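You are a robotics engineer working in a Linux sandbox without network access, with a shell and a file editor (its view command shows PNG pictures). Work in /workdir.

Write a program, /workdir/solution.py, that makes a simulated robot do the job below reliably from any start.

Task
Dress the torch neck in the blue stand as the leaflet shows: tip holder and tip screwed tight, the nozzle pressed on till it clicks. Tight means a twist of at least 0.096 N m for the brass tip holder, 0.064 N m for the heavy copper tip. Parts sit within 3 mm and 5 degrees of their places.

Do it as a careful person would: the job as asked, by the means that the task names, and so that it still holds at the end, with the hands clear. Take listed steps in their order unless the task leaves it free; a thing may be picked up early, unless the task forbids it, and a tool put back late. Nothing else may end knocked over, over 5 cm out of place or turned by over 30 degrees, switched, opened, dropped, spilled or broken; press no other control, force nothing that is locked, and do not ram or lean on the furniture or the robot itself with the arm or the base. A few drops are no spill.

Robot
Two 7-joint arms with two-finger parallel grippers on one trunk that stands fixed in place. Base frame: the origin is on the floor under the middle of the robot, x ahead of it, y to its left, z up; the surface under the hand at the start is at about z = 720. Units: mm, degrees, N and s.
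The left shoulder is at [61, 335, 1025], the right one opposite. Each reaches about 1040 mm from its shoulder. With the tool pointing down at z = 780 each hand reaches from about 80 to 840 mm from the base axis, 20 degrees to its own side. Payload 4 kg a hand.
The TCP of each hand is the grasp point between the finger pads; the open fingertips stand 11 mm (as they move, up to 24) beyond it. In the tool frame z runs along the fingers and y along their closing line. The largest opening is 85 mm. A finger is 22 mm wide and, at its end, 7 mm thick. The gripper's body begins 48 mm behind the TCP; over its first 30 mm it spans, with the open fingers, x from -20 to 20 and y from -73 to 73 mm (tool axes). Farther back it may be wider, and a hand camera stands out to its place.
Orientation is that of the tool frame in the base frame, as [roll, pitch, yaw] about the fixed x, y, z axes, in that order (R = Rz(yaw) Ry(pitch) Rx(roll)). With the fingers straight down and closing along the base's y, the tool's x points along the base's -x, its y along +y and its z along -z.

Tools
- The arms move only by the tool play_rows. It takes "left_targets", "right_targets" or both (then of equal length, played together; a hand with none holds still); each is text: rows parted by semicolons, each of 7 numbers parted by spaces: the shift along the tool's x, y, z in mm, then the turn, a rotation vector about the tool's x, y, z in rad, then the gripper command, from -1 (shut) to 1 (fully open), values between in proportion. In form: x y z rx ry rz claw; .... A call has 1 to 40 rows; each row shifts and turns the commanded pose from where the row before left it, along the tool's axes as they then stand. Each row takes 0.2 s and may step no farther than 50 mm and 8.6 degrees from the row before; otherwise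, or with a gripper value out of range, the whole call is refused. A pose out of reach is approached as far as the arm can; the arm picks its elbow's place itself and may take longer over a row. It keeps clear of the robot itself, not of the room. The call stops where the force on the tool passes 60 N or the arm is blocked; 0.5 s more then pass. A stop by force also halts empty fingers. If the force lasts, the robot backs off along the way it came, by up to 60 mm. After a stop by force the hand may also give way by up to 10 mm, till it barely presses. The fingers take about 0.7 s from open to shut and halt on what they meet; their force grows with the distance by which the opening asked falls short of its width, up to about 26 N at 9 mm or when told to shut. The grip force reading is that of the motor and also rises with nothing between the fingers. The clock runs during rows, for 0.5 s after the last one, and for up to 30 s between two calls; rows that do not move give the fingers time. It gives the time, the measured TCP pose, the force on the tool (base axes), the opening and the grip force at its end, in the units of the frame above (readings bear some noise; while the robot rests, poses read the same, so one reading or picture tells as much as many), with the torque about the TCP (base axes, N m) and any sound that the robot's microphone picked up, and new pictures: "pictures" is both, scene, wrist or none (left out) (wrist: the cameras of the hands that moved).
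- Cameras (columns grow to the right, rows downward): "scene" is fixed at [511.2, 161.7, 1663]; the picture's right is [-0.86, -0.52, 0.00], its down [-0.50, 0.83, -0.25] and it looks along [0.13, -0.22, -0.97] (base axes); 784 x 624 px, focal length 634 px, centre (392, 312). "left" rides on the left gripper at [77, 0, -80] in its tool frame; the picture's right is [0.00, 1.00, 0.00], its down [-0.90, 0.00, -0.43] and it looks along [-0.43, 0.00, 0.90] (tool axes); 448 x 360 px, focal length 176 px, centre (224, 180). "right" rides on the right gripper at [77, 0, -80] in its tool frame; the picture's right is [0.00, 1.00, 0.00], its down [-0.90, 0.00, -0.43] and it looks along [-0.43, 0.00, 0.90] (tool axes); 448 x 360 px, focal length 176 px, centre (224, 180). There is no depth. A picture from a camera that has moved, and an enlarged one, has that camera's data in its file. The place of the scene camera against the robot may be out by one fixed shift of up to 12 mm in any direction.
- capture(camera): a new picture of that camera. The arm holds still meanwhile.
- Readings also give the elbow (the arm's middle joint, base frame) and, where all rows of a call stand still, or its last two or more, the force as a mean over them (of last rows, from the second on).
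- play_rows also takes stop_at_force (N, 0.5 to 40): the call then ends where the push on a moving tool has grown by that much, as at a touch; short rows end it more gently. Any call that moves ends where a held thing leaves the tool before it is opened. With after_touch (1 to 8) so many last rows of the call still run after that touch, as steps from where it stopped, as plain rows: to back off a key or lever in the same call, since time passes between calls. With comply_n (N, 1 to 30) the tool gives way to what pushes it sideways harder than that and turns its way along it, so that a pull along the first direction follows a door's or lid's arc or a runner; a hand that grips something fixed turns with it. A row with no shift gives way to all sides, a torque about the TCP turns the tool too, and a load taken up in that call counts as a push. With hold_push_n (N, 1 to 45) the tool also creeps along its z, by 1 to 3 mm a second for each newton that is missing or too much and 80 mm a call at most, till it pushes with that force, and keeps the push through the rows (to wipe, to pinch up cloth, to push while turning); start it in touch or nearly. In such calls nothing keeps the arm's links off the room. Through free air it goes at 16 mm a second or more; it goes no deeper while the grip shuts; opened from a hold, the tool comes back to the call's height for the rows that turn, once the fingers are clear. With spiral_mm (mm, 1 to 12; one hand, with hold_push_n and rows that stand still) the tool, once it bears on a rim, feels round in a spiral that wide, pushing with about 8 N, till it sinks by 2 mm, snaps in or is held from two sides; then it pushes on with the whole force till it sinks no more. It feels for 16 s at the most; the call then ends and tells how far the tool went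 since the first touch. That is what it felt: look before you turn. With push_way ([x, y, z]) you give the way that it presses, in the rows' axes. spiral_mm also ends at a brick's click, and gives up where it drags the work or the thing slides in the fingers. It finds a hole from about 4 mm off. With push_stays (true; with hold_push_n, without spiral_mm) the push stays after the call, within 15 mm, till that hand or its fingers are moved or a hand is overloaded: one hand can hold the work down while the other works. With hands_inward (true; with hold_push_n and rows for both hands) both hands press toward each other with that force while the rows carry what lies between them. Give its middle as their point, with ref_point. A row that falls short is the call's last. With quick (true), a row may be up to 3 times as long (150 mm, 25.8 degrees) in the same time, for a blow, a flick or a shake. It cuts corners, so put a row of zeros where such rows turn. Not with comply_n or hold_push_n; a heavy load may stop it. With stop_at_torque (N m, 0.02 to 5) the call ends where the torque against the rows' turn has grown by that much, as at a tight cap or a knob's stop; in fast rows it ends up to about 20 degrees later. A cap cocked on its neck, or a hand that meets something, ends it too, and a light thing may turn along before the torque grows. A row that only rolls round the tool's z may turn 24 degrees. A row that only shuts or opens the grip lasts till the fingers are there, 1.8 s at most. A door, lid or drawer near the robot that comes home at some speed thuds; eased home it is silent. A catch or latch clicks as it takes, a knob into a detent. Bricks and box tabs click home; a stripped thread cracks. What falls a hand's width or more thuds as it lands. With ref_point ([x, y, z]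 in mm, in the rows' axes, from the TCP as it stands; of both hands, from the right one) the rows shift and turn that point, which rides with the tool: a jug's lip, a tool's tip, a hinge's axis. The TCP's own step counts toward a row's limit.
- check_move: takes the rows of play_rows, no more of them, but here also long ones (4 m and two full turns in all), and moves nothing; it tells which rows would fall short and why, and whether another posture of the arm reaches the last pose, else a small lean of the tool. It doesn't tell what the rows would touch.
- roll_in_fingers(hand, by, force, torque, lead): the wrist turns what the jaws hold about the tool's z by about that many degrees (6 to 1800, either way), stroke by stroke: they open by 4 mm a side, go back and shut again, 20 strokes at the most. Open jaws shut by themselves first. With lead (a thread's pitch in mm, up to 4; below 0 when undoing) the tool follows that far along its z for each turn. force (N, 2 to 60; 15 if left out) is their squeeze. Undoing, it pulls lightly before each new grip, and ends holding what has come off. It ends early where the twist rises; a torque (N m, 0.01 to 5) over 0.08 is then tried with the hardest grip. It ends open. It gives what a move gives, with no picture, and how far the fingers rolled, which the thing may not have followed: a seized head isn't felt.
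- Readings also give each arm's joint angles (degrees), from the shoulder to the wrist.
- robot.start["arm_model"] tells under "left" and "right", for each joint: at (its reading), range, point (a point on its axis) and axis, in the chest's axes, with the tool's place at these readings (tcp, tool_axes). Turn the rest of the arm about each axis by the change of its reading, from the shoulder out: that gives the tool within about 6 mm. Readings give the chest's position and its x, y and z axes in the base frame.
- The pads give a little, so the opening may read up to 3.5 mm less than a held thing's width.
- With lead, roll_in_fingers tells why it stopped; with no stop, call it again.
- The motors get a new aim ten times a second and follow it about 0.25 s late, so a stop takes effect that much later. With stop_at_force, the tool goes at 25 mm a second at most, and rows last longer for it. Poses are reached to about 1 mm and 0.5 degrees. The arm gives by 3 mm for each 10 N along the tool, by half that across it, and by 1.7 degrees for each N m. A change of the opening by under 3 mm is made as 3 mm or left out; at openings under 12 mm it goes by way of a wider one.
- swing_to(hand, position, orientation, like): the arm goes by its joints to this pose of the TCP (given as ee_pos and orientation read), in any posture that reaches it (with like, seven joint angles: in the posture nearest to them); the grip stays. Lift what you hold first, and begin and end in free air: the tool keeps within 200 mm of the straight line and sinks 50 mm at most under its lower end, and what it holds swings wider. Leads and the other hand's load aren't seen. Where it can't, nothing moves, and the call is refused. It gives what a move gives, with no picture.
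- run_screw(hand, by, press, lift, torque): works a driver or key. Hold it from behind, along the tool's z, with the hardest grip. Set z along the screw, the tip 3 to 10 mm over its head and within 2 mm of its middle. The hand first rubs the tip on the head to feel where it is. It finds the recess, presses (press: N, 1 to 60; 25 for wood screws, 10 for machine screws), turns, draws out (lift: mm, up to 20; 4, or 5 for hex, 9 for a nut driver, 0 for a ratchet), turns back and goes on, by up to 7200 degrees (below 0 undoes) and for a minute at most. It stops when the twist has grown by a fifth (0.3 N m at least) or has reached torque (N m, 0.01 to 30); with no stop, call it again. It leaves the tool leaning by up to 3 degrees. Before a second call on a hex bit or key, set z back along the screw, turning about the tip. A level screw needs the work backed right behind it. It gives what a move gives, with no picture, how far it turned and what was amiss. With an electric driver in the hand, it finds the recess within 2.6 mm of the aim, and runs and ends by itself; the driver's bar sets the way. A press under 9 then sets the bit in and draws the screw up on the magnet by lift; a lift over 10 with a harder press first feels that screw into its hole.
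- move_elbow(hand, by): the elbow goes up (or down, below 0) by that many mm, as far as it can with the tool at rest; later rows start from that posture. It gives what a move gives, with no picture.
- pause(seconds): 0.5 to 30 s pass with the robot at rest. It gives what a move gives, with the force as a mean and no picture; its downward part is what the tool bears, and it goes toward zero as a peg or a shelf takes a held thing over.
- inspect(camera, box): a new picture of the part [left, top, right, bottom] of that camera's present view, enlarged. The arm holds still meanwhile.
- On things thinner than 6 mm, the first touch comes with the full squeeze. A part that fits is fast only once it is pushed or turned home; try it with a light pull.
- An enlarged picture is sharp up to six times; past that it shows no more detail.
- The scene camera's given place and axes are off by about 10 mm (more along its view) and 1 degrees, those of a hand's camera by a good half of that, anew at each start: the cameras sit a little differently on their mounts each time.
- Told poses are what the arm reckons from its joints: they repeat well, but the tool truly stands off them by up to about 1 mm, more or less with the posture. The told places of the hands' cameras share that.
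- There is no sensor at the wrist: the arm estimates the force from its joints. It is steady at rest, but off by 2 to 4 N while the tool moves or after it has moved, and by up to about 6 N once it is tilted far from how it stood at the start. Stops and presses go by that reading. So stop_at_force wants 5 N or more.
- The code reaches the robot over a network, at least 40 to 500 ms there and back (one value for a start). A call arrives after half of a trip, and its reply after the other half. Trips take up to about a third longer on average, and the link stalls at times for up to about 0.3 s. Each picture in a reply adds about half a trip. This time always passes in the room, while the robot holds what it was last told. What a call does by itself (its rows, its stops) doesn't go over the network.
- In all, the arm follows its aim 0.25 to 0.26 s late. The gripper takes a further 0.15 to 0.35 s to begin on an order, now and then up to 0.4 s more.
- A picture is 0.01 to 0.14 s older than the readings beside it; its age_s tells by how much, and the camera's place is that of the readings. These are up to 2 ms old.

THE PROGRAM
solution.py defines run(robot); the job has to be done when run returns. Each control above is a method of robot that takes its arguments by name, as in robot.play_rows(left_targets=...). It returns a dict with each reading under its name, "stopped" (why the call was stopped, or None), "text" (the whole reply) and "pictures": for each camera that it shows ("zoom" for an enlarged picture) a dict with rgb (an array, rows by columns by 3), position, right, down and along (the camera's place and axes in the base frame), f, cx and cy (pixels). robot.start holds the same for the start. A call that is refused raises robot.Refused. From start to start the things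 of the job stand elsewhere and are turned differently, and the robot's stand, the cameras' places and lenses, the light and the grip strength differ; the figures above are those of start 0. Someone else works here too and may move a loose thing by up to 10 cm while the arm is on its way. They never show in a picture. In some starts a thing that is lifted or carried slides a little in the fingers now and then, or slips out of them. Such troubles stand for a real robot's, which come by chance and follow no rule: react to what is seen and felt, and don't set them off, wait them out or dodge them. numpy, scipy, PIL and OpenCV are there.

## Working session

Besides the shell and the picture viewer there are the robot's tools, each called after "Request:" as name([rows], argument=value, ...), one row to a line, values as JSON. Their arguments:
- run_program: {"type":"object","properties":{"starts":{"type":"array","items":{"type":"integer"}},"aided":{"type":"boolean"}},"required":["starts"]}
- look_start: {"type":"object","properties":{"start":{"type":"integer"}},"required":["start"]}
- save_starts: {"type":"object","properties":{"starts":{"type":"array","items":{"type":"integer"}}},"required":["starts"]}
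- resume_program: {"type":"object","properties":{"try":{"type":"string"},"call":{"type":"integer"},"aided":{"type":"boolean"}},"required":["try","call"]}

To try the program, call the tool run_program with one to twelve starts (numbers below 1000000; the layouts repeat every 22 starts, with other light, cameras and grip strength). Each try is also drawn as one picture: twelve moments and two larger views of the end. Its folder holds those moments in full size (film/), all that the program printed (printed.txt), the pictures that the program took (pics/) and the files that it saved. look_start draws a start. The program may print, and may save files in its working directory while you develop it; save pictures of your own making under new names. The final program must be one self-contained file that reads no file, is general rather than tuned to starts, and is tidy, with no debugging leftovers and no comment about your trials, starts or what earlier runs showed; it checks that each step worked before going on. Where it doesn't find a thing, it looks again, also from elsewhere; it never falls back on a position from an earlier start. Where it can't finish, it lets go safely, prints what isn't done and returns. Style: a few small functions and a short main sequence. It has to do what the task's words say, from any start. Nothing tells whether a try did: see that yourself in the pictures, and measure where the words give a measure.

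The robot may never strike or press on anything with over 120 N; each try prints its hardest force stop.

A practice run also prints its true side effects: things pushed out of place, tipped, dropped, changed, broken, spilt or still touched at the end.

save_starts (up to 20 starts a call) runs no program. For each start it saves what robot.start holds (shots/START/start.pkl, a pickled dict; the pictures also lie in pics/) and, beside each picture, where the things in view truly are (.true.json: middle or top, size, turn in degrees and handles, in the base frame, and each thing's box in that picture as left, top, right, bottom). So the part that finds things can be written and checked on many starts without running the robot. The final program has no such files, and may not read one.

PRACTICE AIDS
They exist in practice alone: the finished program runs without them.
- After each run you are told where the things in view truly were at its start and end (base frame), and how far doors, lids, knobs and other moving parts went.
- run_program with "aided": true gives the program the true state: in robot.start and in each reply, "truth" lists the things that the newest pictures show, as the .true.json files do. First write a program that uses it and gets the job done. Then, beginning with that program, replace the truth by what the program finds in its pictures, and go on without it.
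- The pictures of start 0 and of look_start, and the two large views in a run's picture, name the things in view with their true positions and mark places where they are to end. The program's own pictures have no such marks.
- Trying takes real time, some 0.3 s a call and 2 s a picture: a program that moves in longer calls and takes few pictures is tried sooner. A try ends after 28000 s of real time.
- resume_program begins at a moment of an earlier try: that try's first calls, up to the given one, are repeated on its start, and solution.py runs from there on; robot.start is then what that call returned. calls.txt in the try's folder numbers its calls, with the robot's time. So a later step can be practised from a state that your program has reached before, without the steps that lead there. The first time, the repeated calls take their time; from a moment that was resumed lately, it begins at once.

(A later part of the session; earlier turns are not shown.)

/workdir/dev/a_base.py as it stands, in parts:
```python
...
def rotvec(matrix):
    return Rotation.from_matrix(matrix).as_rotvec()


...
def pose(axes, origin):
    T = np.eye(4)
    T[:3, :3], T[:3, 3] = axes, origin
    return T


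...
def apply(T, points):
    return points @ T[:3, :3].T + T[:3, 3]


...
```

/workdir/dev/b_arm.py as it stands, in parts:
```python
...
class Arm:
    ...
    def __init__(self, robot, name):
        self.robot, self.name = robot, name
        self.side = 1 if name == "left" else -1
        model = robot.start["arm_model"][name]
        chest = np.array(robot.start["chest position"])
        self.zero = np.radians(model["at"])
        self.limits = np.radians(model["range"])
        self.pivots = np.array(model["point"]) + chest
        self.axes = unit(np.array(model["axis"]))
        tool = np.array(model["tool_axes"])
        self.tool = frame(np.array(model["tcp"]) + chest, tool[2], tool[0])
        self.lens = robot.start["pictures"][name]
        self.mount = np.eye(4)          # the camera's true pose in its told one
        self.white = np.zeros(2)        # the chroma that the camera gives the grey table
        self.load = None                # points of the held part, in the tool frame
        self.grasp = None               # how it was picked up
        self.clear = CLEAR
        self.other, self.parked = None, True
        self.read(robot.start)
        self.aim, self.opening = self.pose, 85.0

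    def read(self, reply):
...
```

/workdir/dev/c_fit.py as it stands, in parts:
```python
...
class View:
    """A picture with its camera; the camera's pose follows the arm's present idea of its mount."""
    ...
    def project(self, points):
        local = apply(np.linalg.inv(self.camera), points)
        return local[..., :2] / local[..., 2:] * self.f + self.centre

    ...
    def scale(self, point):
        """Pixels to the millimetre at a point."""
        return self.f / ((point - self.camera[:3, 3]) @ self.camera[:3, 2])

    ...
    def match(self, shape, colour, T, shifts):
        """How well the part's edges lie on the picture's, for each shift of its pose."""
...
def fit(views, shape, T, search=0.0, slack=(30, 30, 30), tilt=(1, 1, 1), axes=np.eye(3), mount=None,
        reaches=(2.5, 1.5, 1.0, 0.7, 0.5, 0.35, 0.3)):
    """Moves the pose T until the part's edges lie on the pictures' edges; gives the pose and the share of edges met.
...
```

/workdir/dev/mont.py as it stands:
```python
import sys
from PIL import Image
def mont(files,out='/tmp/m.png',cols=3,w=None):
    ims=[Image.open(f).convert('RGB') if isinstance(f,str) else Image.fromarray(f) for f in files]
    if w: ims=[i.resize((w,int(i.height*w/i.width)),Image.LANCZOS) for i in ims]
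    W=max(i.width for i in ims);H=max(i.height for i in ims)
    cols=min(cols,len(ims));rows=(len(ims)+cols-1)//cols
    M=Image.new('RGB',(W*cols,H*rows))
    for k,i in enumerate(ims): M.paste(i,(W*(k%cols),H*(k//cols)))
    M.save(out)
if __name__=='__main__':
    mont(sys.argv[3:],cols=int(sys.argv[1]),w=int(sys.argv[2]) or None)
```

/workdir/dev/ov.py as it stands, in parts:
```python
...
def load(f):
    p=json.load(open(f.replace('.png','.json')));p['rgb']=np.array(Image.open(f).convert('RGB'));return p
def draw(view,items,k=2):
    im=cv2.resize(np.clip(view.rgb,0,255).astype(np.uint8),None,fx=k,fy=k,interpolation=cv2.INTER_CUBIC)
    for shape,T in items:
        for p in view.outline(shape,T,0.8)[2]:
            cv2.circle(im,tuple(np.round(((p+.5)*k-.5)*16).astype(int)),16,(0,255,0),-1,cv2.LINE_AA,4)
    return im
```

```bash
cd /workdir/runs; grep -h HEARD 02*/log.txt | cut -c1-200 | head; grep -H calibrated 026_start*/log.txt | cut -c1-150; cat ../dev/off.py ../dev/ov.py; ls 026_start2/pics | head -130 | tr '\n' ' '; cat 026_start2/log.txt | cut -c1-220
```

```text
026_start0/log.txt:[72 117s] calibrated right [640.3  -54.72 796.99] 0.78 [-0.03 -4.16 -3.4 ] 11
026_start0/log.txt:[113 213s] calibrated left [639.37 -53.14 797.35] 0.81 [2.35 0.05 2.14] 11
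026_start1/log.txt:[71 130s] calibrated right [ 635.36 -126.77  796.99] 0.88 [ 4.72 -1.5   9.56] 11
026_start1/log.txt:[112 283s] calibrated left [ 635.71 -128.    797.85] 0.87 [-3.73 -3.91 -5.1 ] 11
026_start10/log.txt:[72 133s] calibrated right [ 645.51 -131.35  796.85] 0.9 [ 5.4  -1.28 10.29] 11
026_start10/log.txt:[113 238s] calibrated left [ 646.68 -130.37  797.29] 0.84 [ 3.45 -3.81 -8.48] 11
026_start2/log.txt:[73 136s] calibrated right [706.37  52.39 797.18] 0.9 [-2.43  2.08 -6.59] 11
026_start2/log.txt:[115 292s] calibrated left [705.96  51.42 798.06] 0.64 [ 2.17 -0.09 -9.02] 11
026_start3/log.txt:[74 122s] calibrated right [632.3   39.52 797.08] 0.9 [ 0.75 -2.14  6.39] 11
026_start3/log.txt:[114 211s] calibrated left [633.37  39.58 797.17] 0.84 [-6.88 -4.21 -1.22] 11
026_start5/log.txt:[74 133s] calibrated right [738.03 142.93 796.81] 0.9 [2.82 6.16 8.69] 11
026_start5/log.txt:[116 290s] calibrated left [737.97 142.51 797.45] 0.87 [0.47 0.96 8.03] 11
026_start6/log.txt:[74 118s] calibrated right [639.16  60.03 796.26] 0.85 [-4.19 -2.51 -3.44] 11
026_start6/log.txt:[113 204s] calibrated left [638.76  61.33 797.61] 0.75 [ 3.85  0.54 -9.36] 11
026_start8/log.txt:[76 139s] calibrated right [729.86  28.55 797.01] 0.91 [ 3.   -5.67  8.3 ] 11
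026_start8/log.txt:[117 237s] calibrated left [729.96  28.62 797.09] 0.86 [-2.47 -1.62 -8.76] 11
026_start9/log.txt:[75 136s] calibrated right [651.71  -5.03 797.41] 0.87 [0.85 1.12 8.86] 11
026_start9/log.txt:[116 288s] calibrated left [651.6   -5.38 797.69] 0.89 [ 5.16  0.41 -6.92] 11
import os
exec(''.join(open(f'/workdir/dev/{n}.py').read() for n in os.environ.get('MODS','a_base b_arm c_fit d_parts').split()+['ov']))
np.set_printoptions(precision=2,suppress=True,linewidth=180)
def getlog(s):
    log=pickle.load(open(glob.glob(f'/workdir/runs/02[12]_start{s}/log.pkl')[0],'rb'))
    arms={'left':FA(),'right':FA()}
    f=f'/workdir/dev/mounts{s}.pkl'
    if os.path.exists(f):
        for n,m in pickle.load(open(f,'rb')).items(): arms[n].mount,arms[n].stud=m
    return log,arms,(lambda p:View(p,arms[p['hand']]))
def white(view):
    c=-np.diff(view.image,axis=2)[::8,::8].reshape(-1,2);w=np.median(c,0)
    for _ in range(3): w=np.median(c[(np.abs(c-w)<.15).all(1)],0)
    return w
def pano(p):
    p=dict(p);rows=[joined([p['rgb'][360*r:360*r+360,448*c:448*c+448] for c in range(4)]).swapaxes(0,1) for r in range(3)]
    p['rgb']=joined(rows).swapaxes(0,1);return p
FA.white=np.zeros(2)
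import json,glob,sys,pickle,time
sys.path.insert(0,'/workdir/dev')
from mont import mont
from PIL import Image
import numpy as np, cv2
class FA:
    def __init__(s): s.mount=np.eye(4)
def load(f):
    p=json.load(open(f.replace('.png','.json')));p['rgb']=np.array(Image.open(f).convert('RGB'));return p
def draw(view,items,k=2):
    im=cv2.resize(np.clip(view.rgb,0,255).astype(np.uint8),None,fx=k,fy=k,interpolation=cv2.INTER_CUBIC)
    for shape,T in items:
        for p in view.outline(shape,T,0.8)[2]:
            cv2.circle(im,tuple(np.round(((p+.5)*k-.5)*16).astype(int)),16,(0,255,0),-1,cv2.LINE_AA,4)
    return im
000_left.json 000_left.png 000_right.json 000_right.png 000_scene.json 000_scene.png 009_zoom.json 009_zoom.png 010_zoom.json 010_zoom.png 011_zoom.json 011_zoom.png 012_zoom.json 012_zoom.png 013_zoom.json 013_zoom.png 015_zoom.json 015_zoom.png 016_zoom.json 016_zoom.png 017_zoom.json 017_zoom.png 018_zoom.json 018_zoom.png 019_zoom.json 019_zoom.png 020_zoom.json 020_zoom.png 021_zoom.json 021_zoom.png 027_zoom.json 027_zoom.png 028_zoom.json 028_zoom.png 029_zoom.json 029_zoom.png 030_zoom.json 030_zoom.png 031_zoom.json 031_zoom.png 032_zoom.json 032_zoom.png 033_zoom.json 033_zoom.png 035_zoom.json 035_zoom.png 036_zoom.json 036_zoom.png 037_zoom.json 037_zoom.png 038_zoom.json 038_zoom.png 039_zoom.json 039_zoom.png 044_zoom.json 044_zoom.png 048_zoom.json 048_zoom.png 052_zoom.json 052_zoom.png 056_zoom.json 056_zoom.png 062_zoom.json 062_zoom.png 065_zoom.json 065_zoom.png 072_zoom.json 072_zoom.png 079_zoom.json 079_zoom.png 083_zoom.json 083_zoom.png 088_zoom.json 088_zoom.png 093_zoom.json 093_zoom.png 1000_zoom.json 1000_zoom.png 1001_zoom.json 1001_zoom.png 1008_zoom.json 1008_zoom.png 1009_zoom.json 1009_zoom.png 100_zoom.json 100_zoom.png 1010_zoom.json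 1010_zoom.png 1011_zoom.json 1011_zoom.png 1012_zoom.json 1012_zoom.png 1013_zoom.json 1013_zoom.png 1014_zoom.json 1014_zoom.png 1015_zoom.json 1015_zoom.png 1016_zoom.json 1016_zoom.png 1017_zoom.json 1017_zoom.png 1018_zoom.json 1018_zoom.png 1019_zoom.json 1019_zoom.png 1024_zoom.json 1024_zoom.png 1026_zoom.json 1026_zoom.png 1029_zoom.json 1029_zoom.png 1031_zoom.json 1031_zoom.png 1034_zoom.json 1034_zoom.png 1036_zoom.json 1036_zoom.png 1039_zoom.json 1039_zoom.png 1041_zoom.json 1041_zoom.png 1044_zoom.json 1044_zoom.png 1046_zoom.json 1046_zoom.png 1049_zoom.json 1049_zoom.png 104_zoom.json 104_zoom.png [33 33s] neck candidate 0.71 [708.06  45.87 809.8 ]
[73 136s] calibrated right [706.37  52.39 797.18] 0.9 [-2.43  2.08 -6.59] 11
[115 292s] calibrated left [705.96  51.42 798.06] 0.64 [ 2.17 -0.09 -9.02] 11
[115 292s] candidates insulator [(0.7, 728.0, 286.0), (0.2, 898.0, -457.0), (0.14, 480.0, 446.0), (0.11, 898.0, -428.0)]
[140 327s] identify insulator [728.36 285.87 730.  ] [725.08 284.34 740.55] [0.05 0.13 0.99] {'insulator': 0.49}
[165 359s] identify insulator [728.36 285.87 730.  ] [725.01 284.19 742.  ] [-0.05  0.33  0.94] {'insulator': 0.47}
[194 380s] candidates insulator [(0.68, 728.0, 286.0), (0.16, 480.0, 457.0), (0.07, 894.0, -460.0)]
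[227 419s] candidates insulator [(0.64, 960.0, -414.0), (0.58, 939.0, -348.0), (0.5, 955.0, -393.0), (0.45, 916.0, -302.0), (0.81, 725.0, 293.0)]
[252 459s] identify insulator [ 960.   -413.67  730.  ] [ 949.85 -420.61  726.88] [ 0.1  -0.99  0.13] {'insulator': 0.21}
[277 490s] identify insulator [ 938.51 -348.    730.  ] [ 942.12 -351.58  729.65] [0.65 0.75 0.1 ] {'insulator': 0.35}
[302 523s] identify insulator [ 915.82 -302.29  730.  ] [ 919.71 -305.14  751.32] [0.79 0.56 0.24] {'insulator': 0.43}
[329 560s] identify insulator [724.78 293.19 730.  ] [724.64 283.68 740.52] [-0.01  0.01  1.  ] {'insulator': 0.5}
[329 560s] grasp [('left', 0.99, True, 5, 6)]
[337 580s] hover insulator 0.6 [0.25 1.51 0.83]
[343 592s] down insulator [-0.02  0.39 -0.16] [-1.2 -1.4 -0.9] 26.7
[346 596s] gripped insulator 0.57 20.1 20.1 [ 0.24 -0.22 19.59]
[355 614s] neck left [705.9   51.37 800.22] 0.61
[357 616s] in hand insulator 0.5 0.79 [ 1.67 -0.48 -1.03] [ 0.8  -0.23  0.12] 2.25 20.1
[358 622s] trouble the left arm fell short ([686.0, 56.0, 870.0], 3) fit_part:1289 fetch:1259 set_on:1130 move_over:236 move:230 follow:226
[365 645s] laid [592. 122. 720.] 3.47
[393 683s] identify insulator [592. 122. 728.] [589.5  119.59 729.11] [0.01 0.01 1.  ] {'insulator': 0.48}
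[393 683s] grasp [('left', 0.99, True, 5, 6)]
[402 709s] hover insulator 0.68 [ 0.81  1.2  -1.52]
[410 723s] down insulator [-0.22  0.37  0.1 ] [ 0.   0.6 -0.4] 26.1
[413 727s] gripped insulator 0.61 19.5 20.1 [-0.64  0.02 20.09]
[422 748s] neck left [705.99  50.97 799.64] 0.63
[424 750s] in hand insulator 0.47 0.34 [ 3.38 -0.01 -5.15] [-0.33 -0.29 -0.39] 0.33 19.5
[427 762s] lowered insulator 0 0 True 30.72 [-12.22   5.68] [0.5 0.  0.3]
[430 766s] lowered insulator 1 0 True 30.52 [-11.11   5.47] [-0.8 -0.6  1.4]
[433 771s] lowered insulator -1 0 True 30.43 [-10.97   5.87] [ 1.4 -0.5  1.3]
[436 776s] lowered insulator 0 1 True 30.53 [-11.07   6.27] [-1.5  0.   1.5]
[439 782s] lowered insulator 0 -1 True 30.52 [-11.01   6.37] [0.6 1.6 0.2]
[442 786s] lowered insulator 0 0 True 30.43 [-10.97   5.67] [ 1.2  0.6 -0.7]
[445 791s] lowered insulator 2 0 True 30.33 [-9.87  6.07] [ 0.  -0.2  1.6]
[448 796s] lowered insulator -2 0 True 30.42 [-10.81   5.87] [0.7 0.4 0. ]
[451 801s] lowered insulator 1.5 1.3 True 30.43 [-10.57   6.17] [-0.5  0.5  2. ]
[454 805s] lowered insulator -1.5 -1.3 True 30.33 [-9.97  5.87] [0.  0.  1.3]
[457 810s] lowered insulator 1.5 -1.3 True 30.42 [-10.31   6.17] [ 1.2 -2.2  0.9]
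[460 815s] lowered insulator -1.5 1.3 True 30.43 [-10.17   6.27] [0.3 0.8 0.6]
[461 816s] trouble the insulator would not go on ([696.0, 58.0, 840.0], 2) fit_part:1289 fetch:1259 set_on:1149
[462 817s] trouble the left arm fell short ([695.0, 56.0, 849.0], 2) fit_part:1285 let_go:1086 lay_down:1054 swing:287 move:230 follow:226
[463 819s] trouble the left arm fell short ([695.0, 56.0, 859.0], 2) fit_part:1285 let_go:1086 lay_down:1054 swing:287 move:230 follow:226
[464 820s] trouble the left arm fell short ([693.0, 54.0, 868.0], 2) fit_part:1285 let_go:1086 lay_down:1054 swing:287 move:230 follow:226
[471 850s] laid [592. 122. 720.] 2.13
[499 887s] identify insulator [592. 122. 728.] [591.   122.18 725.69] [-0.07  0.01  1.  ] {'insulator': 0.53}
[499 887s] grasp [('left', 0.86, True, 2, 6)]
[507 906s] hover insulator 0.71 [ 0.75 -0.01  3.11]
[515 921s] down insulator [-0.59  0.05  0.24] [ 0.9  2.1 -0.7] 26.1
[518 925s] gripped insulator 0.62 20.1 20.1 [ 2.59 -0.15 19.1 ]
[527 938s] neck left [705.79  51.22 799.76] 0.62
[529 941s] in hand insulator 0.68 0.76 [ 0.34 -0.65  0.23] [ 0.33 -0.21  0.02] 0.77 20.1
[529 941s] trouble the insulator has turned in the fingers ([664.0, 115.0, 907.0], 5) fit_part:1289 fetch:1259 set_on:1129 upright:1120
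[532 956s] laid [592. 122. 720.] 2.79
[560 995s] identify insulator [592. 122. 728.] [591.83 119.1  728.41] [ 0.06 -0.    1.  ] {'insulator': 0.52}
[560 995s] grasp [('left', 0.92, True, 3, 6)]
[569 1027s] hover insulator 0.67 [ 0.3   2.06 -0.52]
[577 1042s] down insulator [ 0.2  -0.51  0.04] [-1.1  0.2  0.8] 26.1
[580 1046s] gripped insulator 0.61 20.1 20.1 [ 4.14  0.45 18.92]
[581 1048s] trouble the insulator has turned in the fingers ([591.0, 122.0, 756.0], 0) fit_part:1289 fetch:1259 set_on:1127 upright:1120
[587 1077s] laid [592. 122. 720.] 1.96
[615 1114s] identify insulator [592. 122. 728.] [590.27 120.81 727.78] [0.01 0.01 1.  ] {'insulator': 0.49}
[615 1114s] grasp [('left', 1.03, True, 5, 6)]
[624 1139s] hover insulator 0.62 [0.34 1.58 0.16]
[632 1153s] down insulator [ 0.84 -0.87  0.76] [ 1.2  0.3 -1.8] 26.1
[635 1157s] gripped insulator 0.59 20.1 20.1 [ 1.9   0.71 20.29]
[644 1178s] neck left [705.85  51.66 800.6 ] 0.62
[646 1180s] in hand insulator 0.47 0.4 [ 1.99 -0.41 -2.99] [-0.05 -0.38 -0.22] 0.46 20.1
[649 1190s] lowered insulator 0 0 True 30.16 [-4.82  1.33] [-0.1 -1.7  2.5]
[652 1195s] lowered insulator 1 0 True 29.86 [-5.02  0.34] [-0.1  0.1  0.9]
[655 1200s] lowered insulator -1 0 True 29.76 [-4.92  0.64] [ 1.8 -0.5  0.7]
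[658 1205s] lowered insulator 0 1 True 29.96 [-5.02  0.44] [ 1.1 -1.5  1.9]
[661 1210s] lowered insulator 0 -1 True 29.86 [-4.72  0.74] [ 0.1 -1.5 -0.4]
[664 1214s] lowered insulator 0 0 True 28.96 [-3.72  1.04] [0.3 0.2 2.7]
[667 1219s] lowered insulator 2 0 True 28.76 [-3.67  1.03] [2.3 0.3 1.2]
[670 1224s] lowered insulator -2 0 True 29.86 [-5.02  0.84] [-0.4  0.8  1.3]
[673 1230s] lowered insulator 1.5 1.3 True 19.06 [-2.24  0.93] [ 3.3  0.8 -0.6]
[685 1253s] sits insulator [0.09 0.84 2.18] 0.73 0.59
[685 1253s] DONE insulator ([706.0, 53.0, 804.0], 0)
[685 1253s] candidates spring [(0.84, 829.0, -75.0), (0.76, 829.0, -81.0), (0.72, 590.0, -106.0), (0.7, 511.0, 245.0), (0.7, 638.0, -60.0)]
[712 1301s] identify spring [828.66 -74.57 730.  ] [826.67 -74.94 728.05] [ 0.01 -0.    1.  ] {'spring': 0.5, 'diffuser': 0.69}
[738 1338s] identify spring [ 589.85 -105.61  730.  ] [ 578.56 -112.13  719.43] [ 0.54 -0.82  0.2 ] {'spring': 0.42, 'diffuser': 0.38}
[765 1375s] identify spring [511.04 245.43 730.  ] [509.56 249.6  716.13] [ 0.99 -0.02 -0.12] {'spring': 0.25, 'diffuser': 0.23}
[791 1412s] identify spring [637.61 -60.24 730.  ] [642.43 -45.68 722.72] [ 0.42  0.9  -0.1 ] {'spring': 0.39, 'diffuser': 0.39}
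[821 1438s] candidates spring [(0.74, 599.0, 317.0), (0.65, 716.0, -504.0), (0.61, 826.0, -235.0), (0.72, 504.0, 159.0), (0.66, 885.0, -107.0)]
[847 1488s] identify spring [599.4  316.51 730.  ] [599.53 314.21 737.99] [-0.01  0.03  1.  ] {'spring': 0.49, 'diffuser': 0.42}
[873 1525s] identify spring [ 716.42 -503.72  730.  ] [ 726.7  -488.79  720.  ] [ 0.03 -1.   -0.08] {'spring': 0.21, 'diffuser': 0.19}
[898 1561s] identify spring [ 826.27 -235.06  730.  ] [ 816.92 -235.47  733.11] [ 0.   -1.    0.04] {'spring': 0.36, 'diffuser': 0.28}
[925 1599s] identify spring [503.88 158.9  730.  ] [511.   147.79 727.64] [ 1.   -0.   -0.04] {'spring': 0.28, 'diffuser': 0.25}
[957 1628s] candidates spring [(0.73, 621.0, 18.0), (0.66, 544.0, 13.0), (0.74, 953.0, -18.0), (0.73, 955.0, 11.0), (0.84, 829.0, -75.0)]
[984 1679s] identify spring [620.9   18.04 730.  ] [634.94  32.29 749.51] [ 0.44  0.9  -0.03] {'spring': 0.22, 'diffuser': 0.21}
[1009 1715s] identify spring [544.48  13.26 730.  ] [558.61  -0.84 747.43] [ 0.04 -0.77  0.64] {'spring': 0.12, 'diffuser': 0.13}
[1037 1759s] identify spring [952.84 -18.07 730.  ] [942.33 -29.86 752.88] [ 0.74 -0.03  0.67] {'spring': 0.35, 'diffuser': 0.33}
[1064 1800s] identify spring [955.22  10.58 730.  ] [944.3    8.51 748.07] [ 0.8  -0.07  0.59] {'spring': 0.21, 'diffuser': 0.26}
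[1094 1826s] candidates spring [(0.75, 596.0, -663.0), (0.74, 516.0, -722.0), (0.73, 634.0, -722.0), (0.68, 559.0, -619.0), (0.85, 597.0, 312.0)]
[1119 1874s] identify spring [ 595.82 -663.33  730.  ] [ 611.1  -659.76  732.72] [ 0.51  0.86 -0.04] {'spring': 0.25, 'diffuser': 0.23}
[1144 1909s] identify spring [ 515.82 -721.83  730.  ] [ 510.45 -735.34  752.08] [0.52 0.85 0.09] {'spring': 0.21, 'diffuser': 0.21}
[1169 1942s] identify spring [ 634.03 -721.83  730.  ] [ 643.96 -711.15  722.25] [0.09 0.99 0.08] {'spring': 0.26, 'diffuser': 0.28}
[1195 1977s] identify spring [ 558.81 -619.15  730.  ] [ 548.35 -614.68  723.99] [ 0.   -1.    0.02] {'spring': 0.31, 'diffuser': 0.25}
[1225 2002s] candidates spring [(0.7, 667.0, -606.0), (0.7, 763.0, -605.0), (0.69, 580.0, 202.0), (0.78, 949.0, 52.0), (0.75, 943.0, 208.0)]
[1250 2045s] identify spring [ 667.46 -605.97  730.  ] [ 665.95 -617.82  722.35] [ 0.   -1.    0.07] {'spring': 0.29, 'diffuser': 0.3}
[1275 2078s] identify spring [ 762.99 -604.78  730.  ] [ 749.22 -617.88  721.32] [ 0.03 -0.99  0.13] {'spring': 0.24, 'diffuser': 0.26}
[1302 2117s] identify spring [580.3  201.99 730.  ] [594.86 217.4  730.16] [0.3  0.85 0.43] {'spring': 0.27, 'diffuser': 0.2}
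[1328 2153s] identify spring [949.25  51.94 730.  ] [957.53  42.3  716.32] [ 0.02  1.   -0.04] {'spring': 0.21, 'diffuser': 0.29}
[1328 2153s] the spring was not found run:1307 fit_part:1289 fetch:1243 find_part:964
```

```bash
cd /workdir; cat > /tmp/cal.py <<'E'
import sys
exec(open('/workdir/dev/off.py').read())
import re
def calviews(run):
    lines=[l for l in open(f'/workdir/runs/{run}/log.txt') if 'calibrated' in l or 'neck candidate' in l]
    ns=[int(re.match(r'\[(\d+)',l).group(1)) for l in lines]
    place=np.array(re.findall(r'\[([^\]]*)\]',lines[0])[1].split(),float)
    fs=sorted(glob.glob(f'/workdir/runs/{run}/pics/*_zoom.png'),key=lambda f:int(f.split('/')[-1].split('_')[0]))
    idx=lambda f:int(f.split('/')[-1].split('_')[0])
    out=[]
    for a,b in zip(ns,ns[1:]):
        out.append([f for f in fs if idx(f)<=b+12 and idx(f)>a])
    return place,fs,ns
if __name__=='__main__':
    run='026_start2'
    place,fs,ns=calviews(run);print(place,ns)
    for f in fs[:50]:
        p=json.load(open(f.replace('.png','.json')));print(f.split('/')[-1],np.round(p['position']),round(p['f']))
E
python3 /tmp/cal.py
```

```text
[708.06  45.87 809.8 ] [33, 73, 115]
009_zoom.png [ 639.  200. 1099.] 702
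010_zoom.png [ 639.  200. 1099.] 702
011_zoom.png [ 639.  200. 1099.] 702
012_zoom.png [ 639.  200. 1099.] 702
013_zoom.png [ 639.  200. 1099.] 702
015_zoom.png [ 639.  200. 1099.] 702
016_zoom.png [ 639.  200. 1099.] 702
017_zoom.png [ 639.  200. 1099.] 702
018_zoom.png [ 639.  200. 1099.] 702
019_zoom.png [ 639.  200. 1099.] 702
020_zoom.png [ 639.  200. 1099.] 702
021_zoom.png [ 639.  200. 1099.] 702
027_zoom.png [ 640. -200. 1099.] 702
028_zoom.png [ 640. -200. 1099.] 702
029_zoom.png [ 640. -200. 1099.] 702
030_zoom.png [ 640. -200. 1099.] 702
031_zoom.png [ 640. -200. 1099.] 702
032_zoom.png [ 640. -200. 1099.] 702
033_zoom.png [ 640. -200. 1099.] 702
035_zoom.png [ 640. -200. 1099.] 702
036_zoom.png [ 640. -200. 1099.] 702
037_zoom.png [ 640. -200. 1099.] 702
038_zoom.png [ 640. -200. 1099.] 702
039_zoom.png [ 640. -200. 1099.] 702
044_zoom.png [ 734.   61. 1017.] 899
048_zoom.png [ 667.   21. 1017.] 838
052_zoom.png [ 627.   79. 1033.] 901
056_zoom.png [ 710.   46. 1099.] 1053
062_zoom.png [ 611.  -19. 1008.] 873
065_zoom.png [ 708.  -44. 1007.] 928
072_zoom.png [ 630.   89. 1007.] 928
079_zoom.png [ 589.  -68. 1000.] 1019
083_zoom.png [ 625.   -3. 1027.] 1023
088_zoom.png [ 734.  -27. 1037.] 1029
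093_zoom.png [ 657.  104. 1037.] 1029
100_zoom.png [ 764.   21. 1006.] 881
104_zoom.png [ 691.   54. 1006.] 760
107_zoom.png [ 724.  116. 1039.] 901
111_zoom.png [ 748.   29. 1095.] 1053
115_zoom.png [ 627.   75. 1003.] 787
118_zoom.png [ 662.  -18. 1003.] 892
123_zoom.png [ 725.  122. 1003.] 890
129_zoom.png [ 570.   68. 1007.] 988
135_zoom.png [ 650.   72. 1030.] 983
140_zoom.png [ 692.  -30. 1032.] 1006
145_zoom.png [ 754.  108. 1032.] 1006
148_zoom.png [ 769.  323. 1018.] 1053
150_zoom.png [ 769.  323. 1018.] 491
153_zoom.png [ 685.  365. 1017.] 1053
156_zoom.png [ 685.  365. 1017.] 467
```

```bash
cd /workdir; cat > /tmp/cal.py <<'E'
import sys
exec(open('/workdir/dev/off.py').read())
import re
def calviews(run):
    lines=[l for l in open(f'/workdir/runs/{run}/log.txt') if 'calibrated' in l or 'neck candidate' in l]
    place=np.array(re.findall(r'\[([^\]]*)\]',lines[0])[1].split(),float)
    fs=sorted(glob.glob(f'/workdir/runs/{run}/pics/*_zoom.png'),key=lambda f:int(f.split('/')[-1].split('_')[0]))
    n=[int(l.split()[-1]) for l in lines[1:3]]
    return place,[fs[24:24+n[0]],fs[24+n[0]:24+n[0]+n[1]]]
if __name__=='__main__':
    place,sets=calviews('026_start2')
    arm=FA();views=[View(load(f),arm) for f in sets[1]]
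    T=pose(np.eye(3),place-STUD.middle)
    for search in (20,2,2,2,4):
        T,q=fit(views,STUD,T,search,tilt=(.001,)*3,mount=arm)
        print(T[:3,3],q,arm.mount[:3,3],np.degrees(rotvec(arm.mount[:3,:3])),[round(fit([v],STUD,T,slack=(.01,)*3,tilt=(.001,)*3,reaches=(.3,))[1],2) for v in views])
        if search==20: ims=[draw(v,[(STUD,T)],1) for v in views]
    Image.fromarray(np.vstack([np.hstack((ims+[ims[0]*0])[4*r:4*r+4]) for r in range(3)])).save('/tmp/a.png')
E
python3 /tmp/cal.py
```

```text
[705.96  51.42 798.06] 0.6413911829529839 [ 2.16 -0.04 -9.04] [0.97 0.86 0.66] [0.26, 0.92, 0.35, 0.74, 0.89, 0.46, 0.72, 0.92, 0.42, 0.84, 0.42]
[705.96  51.42 798.06] 0.6421680891991566 [ 2.17 -0.09 -9.02] [0.96 0.86 0.65] [0.26, 0.93, 0.35, 0.74, 0.9, 0.45, 0.71, 0.92, 0.42, 0.84, 0.42]
[705.96  51.42 798.05] 0.6433303365206806 [ 2.15 -0.08 -9.  ] [0.96 0.86 0.66] [0.26, 0.93, 0.35, 0.74, 0.9, 0.45, 0.71, 0.92, 0.43, 0.85, 0.43]
[705.96  51.42 798.05] 0.6419377410921397 [ 2.15 -0.08 -9.01] [0.96 0.86 0.66] [0.26, 0.93, 0.35, 0.75, 0.9, 0.45, 0.71, 0.92, 0.43, 0.85, 0.43]
[705.96  51.41 798.05] 0.6427145815156375 [ 2.14 -0.09 -9.01] [0.96 0.87 0.66] [0.26, 0.94, 0.35, 0.75, 0.9, 0.45, 0.7, 0.92, 0.43, 0.85, 0.43]
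```

View /tmp/a.png

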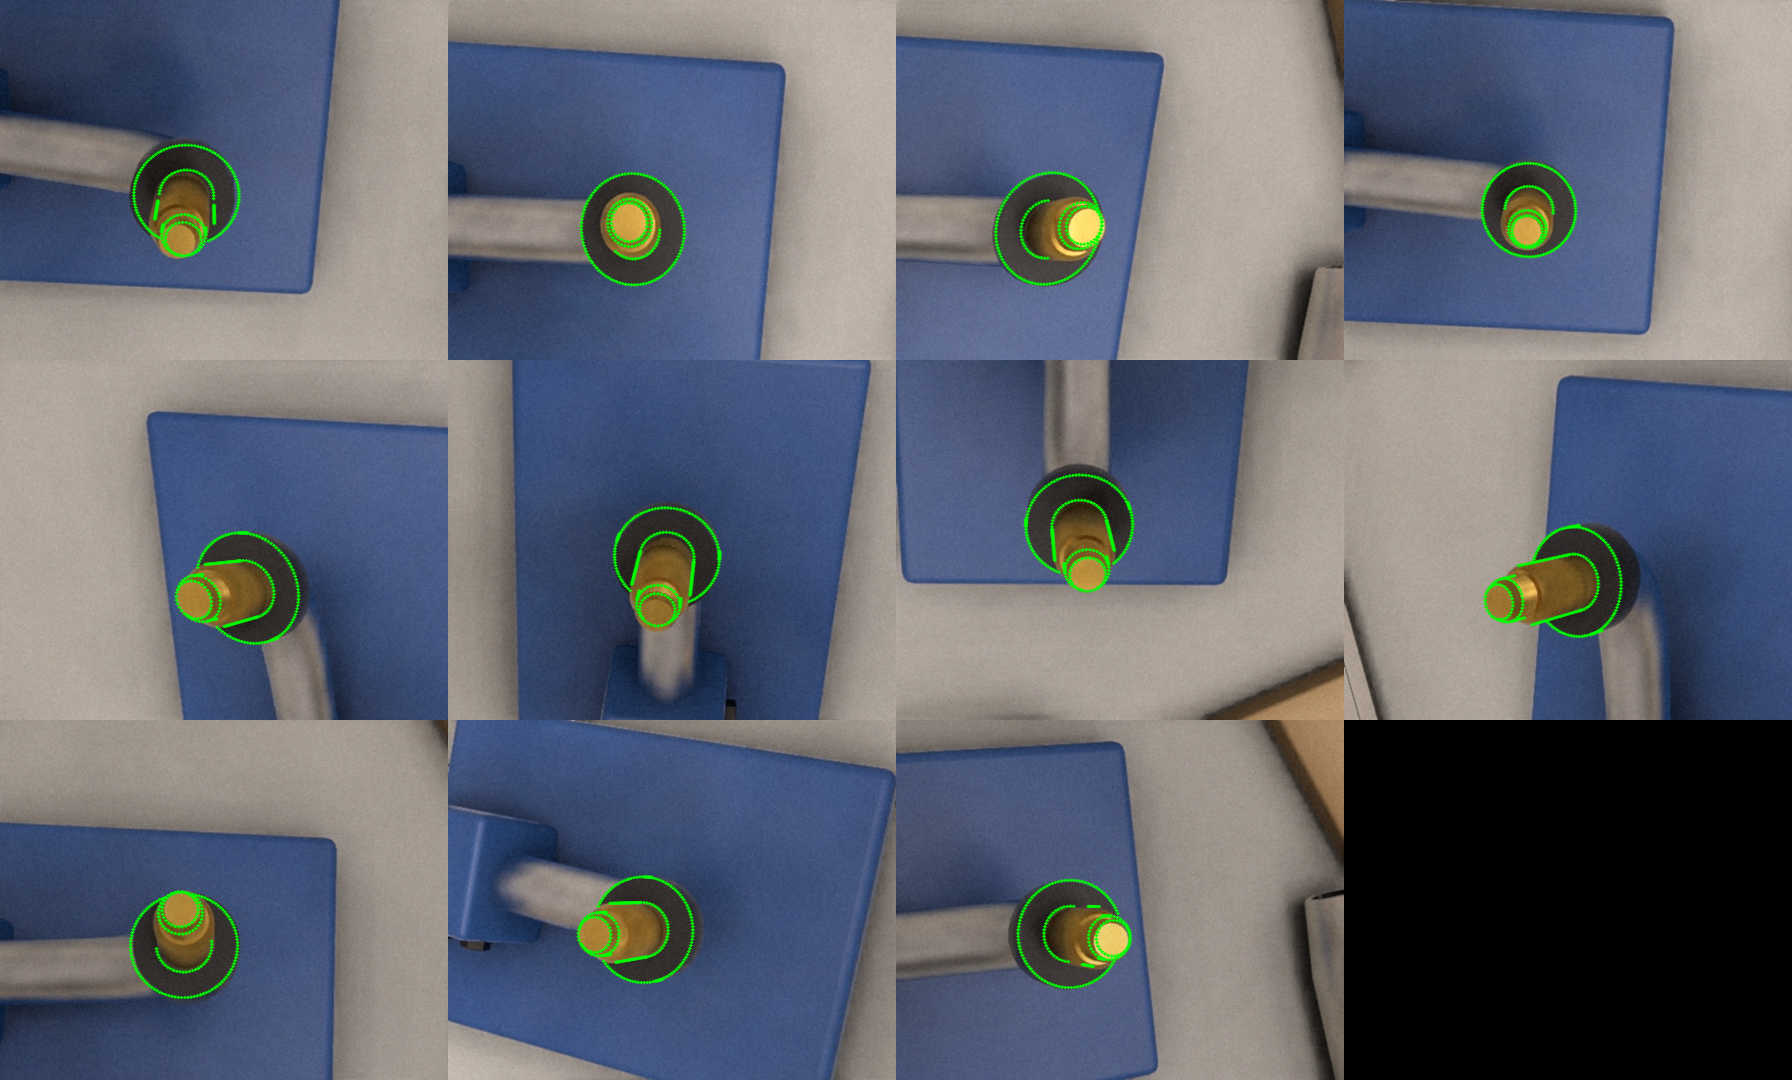

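```bash
cd /workdir; cat > /tmp/cal2.py <<'E'
exec(open('/tmp/cal.py').read().split("if __name__")[0])
place,sets=calviews('026_start2')
m=pickle.load(open('/workdir/dev/mounts2.pkl','rb'))['left'];print(m[0][:3,3],np.degrees(rotvec(m[0][:3,:3])),m[1])
arm=FA();views=[View(load(f),arm) for f in sets[1]]
arm.mount=m[0]
T=pose(np.eye(3),[706,52,797.5])
for search in (3,2):
    T,q=fit(views,STUD,T,search,tilt=(.001,)*3,mount=arm)
    print(T[:3,3],q,arm.mount[:3,3],np.degrees(rotvec(arm.mount[:3,:3])))
for v,f in zip(views,sets[1]):
    T1,q=fit([v],STUD,T,2,slack=(3,3,3),tilt=(.001,)*3)
    p=json.load(open(f.replace('.png','.json')))
    l=apply(np.linalg.inv(v.camera),T[:3,3]+STUD.middle)
    print(round(q,2),(v.project(T1[:3,3]+STUD.middle)-v.project(T[:3,3]+STUD.middle))/v.scale(T[:3,3]),l[:2]/l[2],round(l[2]),{k:p[k] for k in p if k in('age_s','f','cx','cy')})
E
python3 /tmp/cal2.py; grep -n "" runs/026_start2/trace.txt | sed -n 55,85p | cut -c1-230
```

```text
[ 3.01 -1.66 -8.22] [ 0.67  0.69 -0.01] [706.29  51.94 798.56]
[705.96  51.42 798.07] 0.6399287964864581 [ 2.17 -0.11 -9.01] [0.96 0.86 0.65]
[705.96  51.42 798.06] 0.6442541034713619 [ 2.16 -0.09 -9.01] [0.96 0.86 0.66]
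0.86 [-1.27  0.5 ] [-0.04 -0.02] 214 {'f': 881.4, 'cx': 222.0, 'cy': 227.4, 'age_s': 0.096}
0.92 [ 0.12 -0.03] [-0.05 -0.42] 187 {'f': 760.5, 'cx': 224.4, 'cy': 547.6, 'age_s': 0.115}
0.76 [0.9  0.44] [ 0.27 -0.39] 222 {'f': 900.9, 'cx': -74.9, 'cy': 578.5, 'age_s': 0.123}
0.77 [-0.07  0.04] [-0.04 -0.17] 293 {'f': 1052.8, 'cx': 227.3, 'cy': 397.7, 'age_s': 0.124}
0.9 [0.03 0.05] [-0.37 -0.37] 193 {'f': 787.3, 'cx': 517.1, 'cy': 522.6, 'age_s': 0.124}
0.84 [-0.24  1.38] [-0.   -0.02] 217 {'f': 891.7, 'cx': 217.9, 'cy': 238.4, 'age_s': 0.126}
0.81 [ 0.15 -0.28] [-0.05 -0.06] 214 {'f': 890.1, 'cx': 232.4, 'cy': 238.8, 'age_s': 0.108}
0.92 [-0.09 -0.07] [ 0.08 -0.25] 240 {'f': 987.5, 'cx': 125.8, 'cy': 473.1, 'age_s': 0.101}
0.86 [ 0.62 -0.23] [-0.04  0.01] 236 {'f': 982.9, 'cx': 225.7, 'cy': 205.5, 'age_s': 0.104}
0.85 [0.   0.04] [ 0.02 -0.02] 245 {'f': 1006.3, 'cx': 153.8, 'cy': 227.0, 'age_s': 0.129}
0.8 [-0.31  0.48] [-0.11 -0.01] 241 {'f': 1005.7, 'cx': 300.8, 'cy': 225.8, 'age_s': 0.126}
55:161 play_rows left 356.0 [700.6, 233.0, 920.2] [180.0, -14.8, -4.4] F [0.3, 0.5, 0.8] w 85.2 J [7.2, 41.6, -3.5, 70.9, 4.5, 52.8, -7.3] [337.9, 300.1, 1340.0] 
56:166 swing_to left 363.9 [585.5, 199.9, 1002.8] [-179.9, -14.9, -0.1] F [-1.3, -0.4, -0.7] w 85.2 J [10.0, 24.2, -9.1, 86.1, 10.0, 56.1, -22.4] [229.9, 304.9, 1409.0] 
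57:180 swing_to left 376.4 [480.0, 399.9, 1000.6] [180.0, -0.1, -0.2] F [-0.3, -0.2, 0.4] w 85.2 J [-12.3, 18.5, -3.6, 92.8, 1.2, 68.6, 8.7] [189.0, 364.0, 1424.2] 
58:181 swing_to right 379.1 [586.3, -199.7, 1002.7] [179.9, -14.7, -0.2] F [-1.0, -1.6, 0.1] w 85.2 J [10.4, 24.4, -8.6, 85.7, 9.8, 56.5, -22.4] [231.0, -303.9, 1408.0] 
59:195 swing_to right 393.2 [479.6, -400.5, 1000.1] [-179.9, -0.2, 0.2] F [-3.6, -0.3, -1.4] w 85.2 J [-12.4, 18.4, -3.5, 93.1, 1.1, 68.4, 8.8] [188.0, -363.9, 1424.1] 
60:196 swing_to left 396.0 [571.6, 229.9, 997.3] [-174.4, -11.5, -0.8] F [-0.1, 0.1, -0.9] w 85.2 J [11.2, 24.6, -7.1, 85.8, 13.3, 60.9, -22.7] [232.1, 300.9, 1407.9] 
61:197 swing_to left 398.2 [664.2, 59.6, 994.9] [-179.8, -24.9, -0.2] F [-1.5, 1.5, 0.8] w 85.2 J [24.4, 36.2, -9.8, 71.0, 23.2, 53.6, -41.7] [288.1, 233.0, 1365.0] 
62:211 swing_to left 409.8 [571.4, 230.4, 997.5] [-174.5, -11.7, -0.6] F [-0.7, 1.4, -1.1] w 85.2 J [11.0, 24.5, -7.1, 86.0, 13.2, 60.6, -22.8] [231.0, 302.1, 1407.8] 
63:212 swing_to left 412.4 [479.8, 400.5, 1000.5] [-179.9, -0.2, 0.2] F [0.0, -0.5, 0.4] w 85.2 J [-12.0, 18.3, -3.2, 93.0, 1.1, 68.4, 8.3] [188.1, 363.0, 1424.1] 
64:213 swing_to right 415.2 [572.4, -230.1, 997.6] [174.2, -11.7, 1.0] F [-1.7, -2.1, 0.5] w 85.2 J [11.3, 24.6, -6.9, 85.8, 13.4, 60.8, -22.6] [231.9, -301.0, 1408.0] 
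65:214 swing_to right 417.2 [664.5, -59.5, 994.8] [179.9, -24.9, 0.0] F [-1.9, -2.4, 1.0] w 85.2 J [24.8, 36.2, -9.0, 70.9, 22.5, 53.5, -41.4] [286.9, -231.1, 1364.9] 
66:228 swing_to right 431.8 [798.1, -372.2, 920.6] [-180.0, -15.0, -6.2] F [-2.3, -0.8, -1.9] w 85.2 J [-4.0, 55.9, -3.2, 41.7, 3.9, 67.5, -4.7] [407.1, -360.0, 1260.9] 
67:233 play_rows right 437.6 [713.8, -329.6, 921.1] [179.8, -15.2, -6.2] F [-0.5, -3.6, 0.2] w 85.2 J [-0.5, 42.2, -2.7, 69.8, 4.9, 53.1, -9.9] [342.0, -338.1, 1336.9] 
68:238 play_rows right 443.3 [648.1, -394.9, 921.0] [-180.0, -15.1, -6.2] F [-1.5, 0.5, 1.3] w 85.2 J [-9.1, 34.4, -4.4, 84.9, 3.6, 45.8, -2.5] [293.0, -372.9, 1371.8] 
69:243 play_rows right 449.7 [690.7, -479.8, 921.1] [-180.0, -15.0, -6.2] F [-1.0, -0.7, -0.3] w 85.2 J [-17.3, 41.7, -5.4, 70.8, 2.0, 52.8, 6.5] [324.9, -417.9, 1339.0] 
70:248 play_rows right 455.4 [783.2, -464.4, 919.9] [179.8, -14.8, -6.2] F [-1.4, -2.7, 0.5] w 85.2 J [-12.3, 55.4, -3.7, 43.1, 2.3, 66.9, 3.8] [397.0, -408.9, 1264.0] 
71:253 swing_to right 462.8 [797.3, -311.1, 919.6] [179.6, -14.9, -1.2] F [-1.4, -2.2, -0.6] w 85.2 J [0.9, 55.7, -2.8, 42.4, 3.8, 67.2, -4.5] [407.1, -330.1, 1262.0] 
72:258 play_rows right 468.5 [713.1, -268.2, 920.3] [179.9, -15.1, -0.9] F [-2.8, -0.6, -0.3] w 85.2 J [4.9, 42.6, -2.6, 69.1, 4.6, 53.5, -9.7] [344.1, -311.1, 1334.9] 
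73:263 play_rows right 475.1 [646.9, -334.8, 920.8] [-179.9, -15.0, -0.9] F [-0.6, -1.8, -1.0] w 85.2 J [-3.2, 33.9, -4.2, 85.7, 3.5, 45.5, -3.0] [292.9, -347.9, 1374.0] 
74:268 play_rows right 481.0 [691.0, -417.8, 920.7] [-179.9, -14.9, -0.8] F [-1.0, -0.2, -1.7] w 85.2 J [-12.1, 40.3, -5.4, 73.7, 1.8, 51.4, 6.6] [325.0, -392.0, 1346.1] 
75:273 play_rows right 486.6 [783.4, -403.5, 919.3] [-180.0, -14.7, -0.9] F [-0.7, -1.1, -0.5] w 85.2 J [-7.9, 53.9, -3.9, 46.2, 2.0, 65.3, 4.5] [395.7, -382.2, 1272.9] 
76:278 swing_to right 494.8 [797.6, -270.0, 919.9] [179.9, -14.9, 2.5] F [-1.5, -1.2, -0.4] w 85.2 J [4.0, 56.1, -2.7, 41.4, 3.3, 67.6, -3.6] [408.9, -310.9, 1260.0] 
77:283 play_rows right 502.0 [714.4, -224.8, 920.9] [179.9, -14.9, 2.5] F [-3.1, -1.3, -0.3] w 85.2 J [8.9, 43.6, -2.2, 67.0, 4.4, 54.8, -9.9] [347.2, -290.0, 1330.0] 
78:288 play_rows right 507.6 [647.3, -291.2, 920.5] [-180.0, -15.1, 2.5] F [-1.8, -1.7, -1.5] w 85.2 J [1.7, 34.1, -3.6, 85.5, 3.5, 45.6, -4.0] [295.0, -328.8, 1374.2] 
79:293 play_rows right 513.4 [690.0, -375.6, 920.1] [179.9, -14.9, 2.5] F [-2.3, -1.7, 0.2] w 85.2 J [-7.8, 39.6, -4.9, 75.1, 1.8, 50.7, 6.0] [324.0, -372.0, 1349.0] 
80:298 play_rows right 519.8 [783.1, -360.9, 921.9] [179.9, -14.9, 2.5] F [-3.6, -1.6, -0.3] w 85.2 J [-4.4, 53.0, -3.6, 47.8, 1.9, 64.4, 4.5] [393.9, -361.1, 1278.8] 
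81:303 swing_to right 528.2 [631.1, -380.9, 960.9] [179.8, -7.6, 1.5] F [-2.1, -2.4, -1.2] w 85.2 J [-7.9, 34.4, -4.0, 75.2, 1.8, 62.9, 5.6] [293.9, -368.1, 1372.1] 
82:304 swing_to right 531.4 [481.3, -400.4, 999.3] [180.0, -0.1, 0.2] F [-0.4, -0.6, 0.0] w 85.2 J [-12.3, 18.7, -3.6, 92.7, 1.2, 68.5, 8.6] [190.0, -363.9, 1423.0] 
83:305 swing_to left 533.7 [712.5, 332.7, 920.2] [-179.9, -14.8, -3.7] F [-1.1, 1.2, 0.6] w 85.2 J [-2.8, 42.2, -3.8, 69.8, 2.0, 53.3, 3.1] [342.0, 349.0, 1336.9] 
84:310 play_rows left 539.4 [628.8, 375.7, 920.9] [-179.9, -15.0, -3.7] F [-0.6, 0.9, 0.0] w 85.2 J [-9.5, 32.1, -5.4, 89.1, 0.9, 44.1, 8.5] [279.0, 372.0, 1381.8] 
85:315 play_rows left 545.1 [562.1, 309.7, 920.8] [-179.8, -15.0, -3.8] F [-0.8, 2.0, -0.7] w 85.2 J [-1.1, 24.2, -4.3, 102.8, 2.7, 38.1, -0.8] [232.1, 338.9, 1409.3] 
```

```bash
cd /workdir; ls runs/026_start2/k* | head -8; cat > /tmp/cal3.py <<'E'
exec(open('/tmp/cal.py').read().split("if __name__")[0])
m=pickle.load(open('/workdir/dev/mounts2.pkl','rb'))['left']
for f in sorted(glob.glob('/workdir/runs/026_start2/k*examine_insulator.pkl'))[:1]+sorted(glob.glob('/workdir/runs/026_start2/k*examine_insulator.pkl'))[6:8]:
    d=pickle.load(open(f,'rb'));arm=FA()
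    views=[View(p,arm) for p in d['views'][:5]]
    print(f,d['truth']['centre'])
    for name,mount in (('new',d['views'][0]['mount']),('old',m[0])):
        arm.mount=mount
        sh=PARTS[0].shape
        T,q=fit(views,sh,pose(np.eye(3),np.array(d['truth']['centre'])-sh.middle),4,tilt=(.001,)*3)
        res=[]
        for v in views:
            T1,q1=fit([v],sh,T,2,slack=(3,3,3),tilt=(.001,)*3)
            res.append((round(q1,2),((v.project(T1[:3,3]+sh.middle)-v.project(T[:3,3]+sh.middle))/v.scale(T[:3,3])).round(2).tolist()))
        print(name,T[:3,3]+sh.middle,round(q,2),res)
    print([(apply(np.linalg.inv(v.camera),T[:3,3])[:2]/apply(np.linalg.inv(v.camera),T[:3,3])[2]).round(2).tolist() for v in views])
E
python3 /tmp/cal3.py
```

```text
runs/026_start2/k0140_examine_insulator.pkl
runs/026_start2/k0165_examine_insulator.pkl
runs/026_start2/k0252_examine_insulator.pkl
runs/026_start2/k0277_examine_insulator.pkl
runs/026_start2/k0302_examine_insulator.pkl
runs/026_start2/k0329_examine_insulator.pkl
runs/026_start2/k0345_pick_insulator.pkl
runs/026_start2/k0355_neck_.pkl
/workdir/runs/026_start2/k0140_examine_insulator.pkl [724.0, 287.0, 738.0]
new [724.89 283.65 740.16] 0.51 [(0.89, [-1.87, 0.82]), (0.94, [-0.76, 1.16]), (0.96, [0.07, 0.05]), (0.96, [-0.41, -0.52]), (0.9, [-1.51, -0.31])]
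old [724.64 285.43 738.89] 0.91 [(0.89, [-0.14, 0.1]), (0.95, [-0.11, 0.03]), (0.96, [0.1, -0.18]), (0.95, [0.12, -0.01]), (0.9, [-0.02, 0.07])]
[[0.11, -0.02], [0.24, -0.33], [-0.01, -0.56], [-0.3, -0.37], [-0.21, -0.05]]
/workdir/runs/026_start2/k0393_examine_insulator.pkl [591.0, 122.0, 726.0]
new [589.96 119.03 726.83] 0.45 [(0.92, [-1.18, 0.69]), (0.96, [0.06, 0.09]), (0.97, [0.49, -1.03]), (0.97, [-0.23, -1.31]), (0.93, [-1.32, -0.49])]
old [590.51 120.21 726.15] 0.84 [(0.91, [-0.29, 0.28]), (0.95, [-0.21, -0.1]), (0.97, [0.12, -0.15]), (0.97, [0.22, -0.04]), (0.92, [-0.08, 0.18])]
[[0.15, -0.09], [0.18, -0.41], [-0.13, -0.54], [-0.33, -0.28], [-0.15, -0.01]]
/workdir/runs/026_start2/k0499_examine_insulator.pkl [591.0, 124.0, 726.0]
new [591.65 120.5  727.27] 0.56 [(0.88, [-1.56, 1.45]), (0.93, [-0.02, 1.62]), (0.98, [0.11, 0.1]), (0.98, [-0.26, -0.28]), (0.95, [-1.44, 0.57])]
old [591.27 122.37 726.36] 0.82 [(0.87, [-0.35, -0.06]), (0.94, [0.04, 0.18]), (0.96, [-0.04, -0.32]), (0.97, [0.3, -0.21]), (0.94, [-0.01, 0.16])]
[[0.14, -0.08], [0.17, -0.41], [-0.14, -0.54], [-0.34, -0.28], [-0.16, -0.01]]
```

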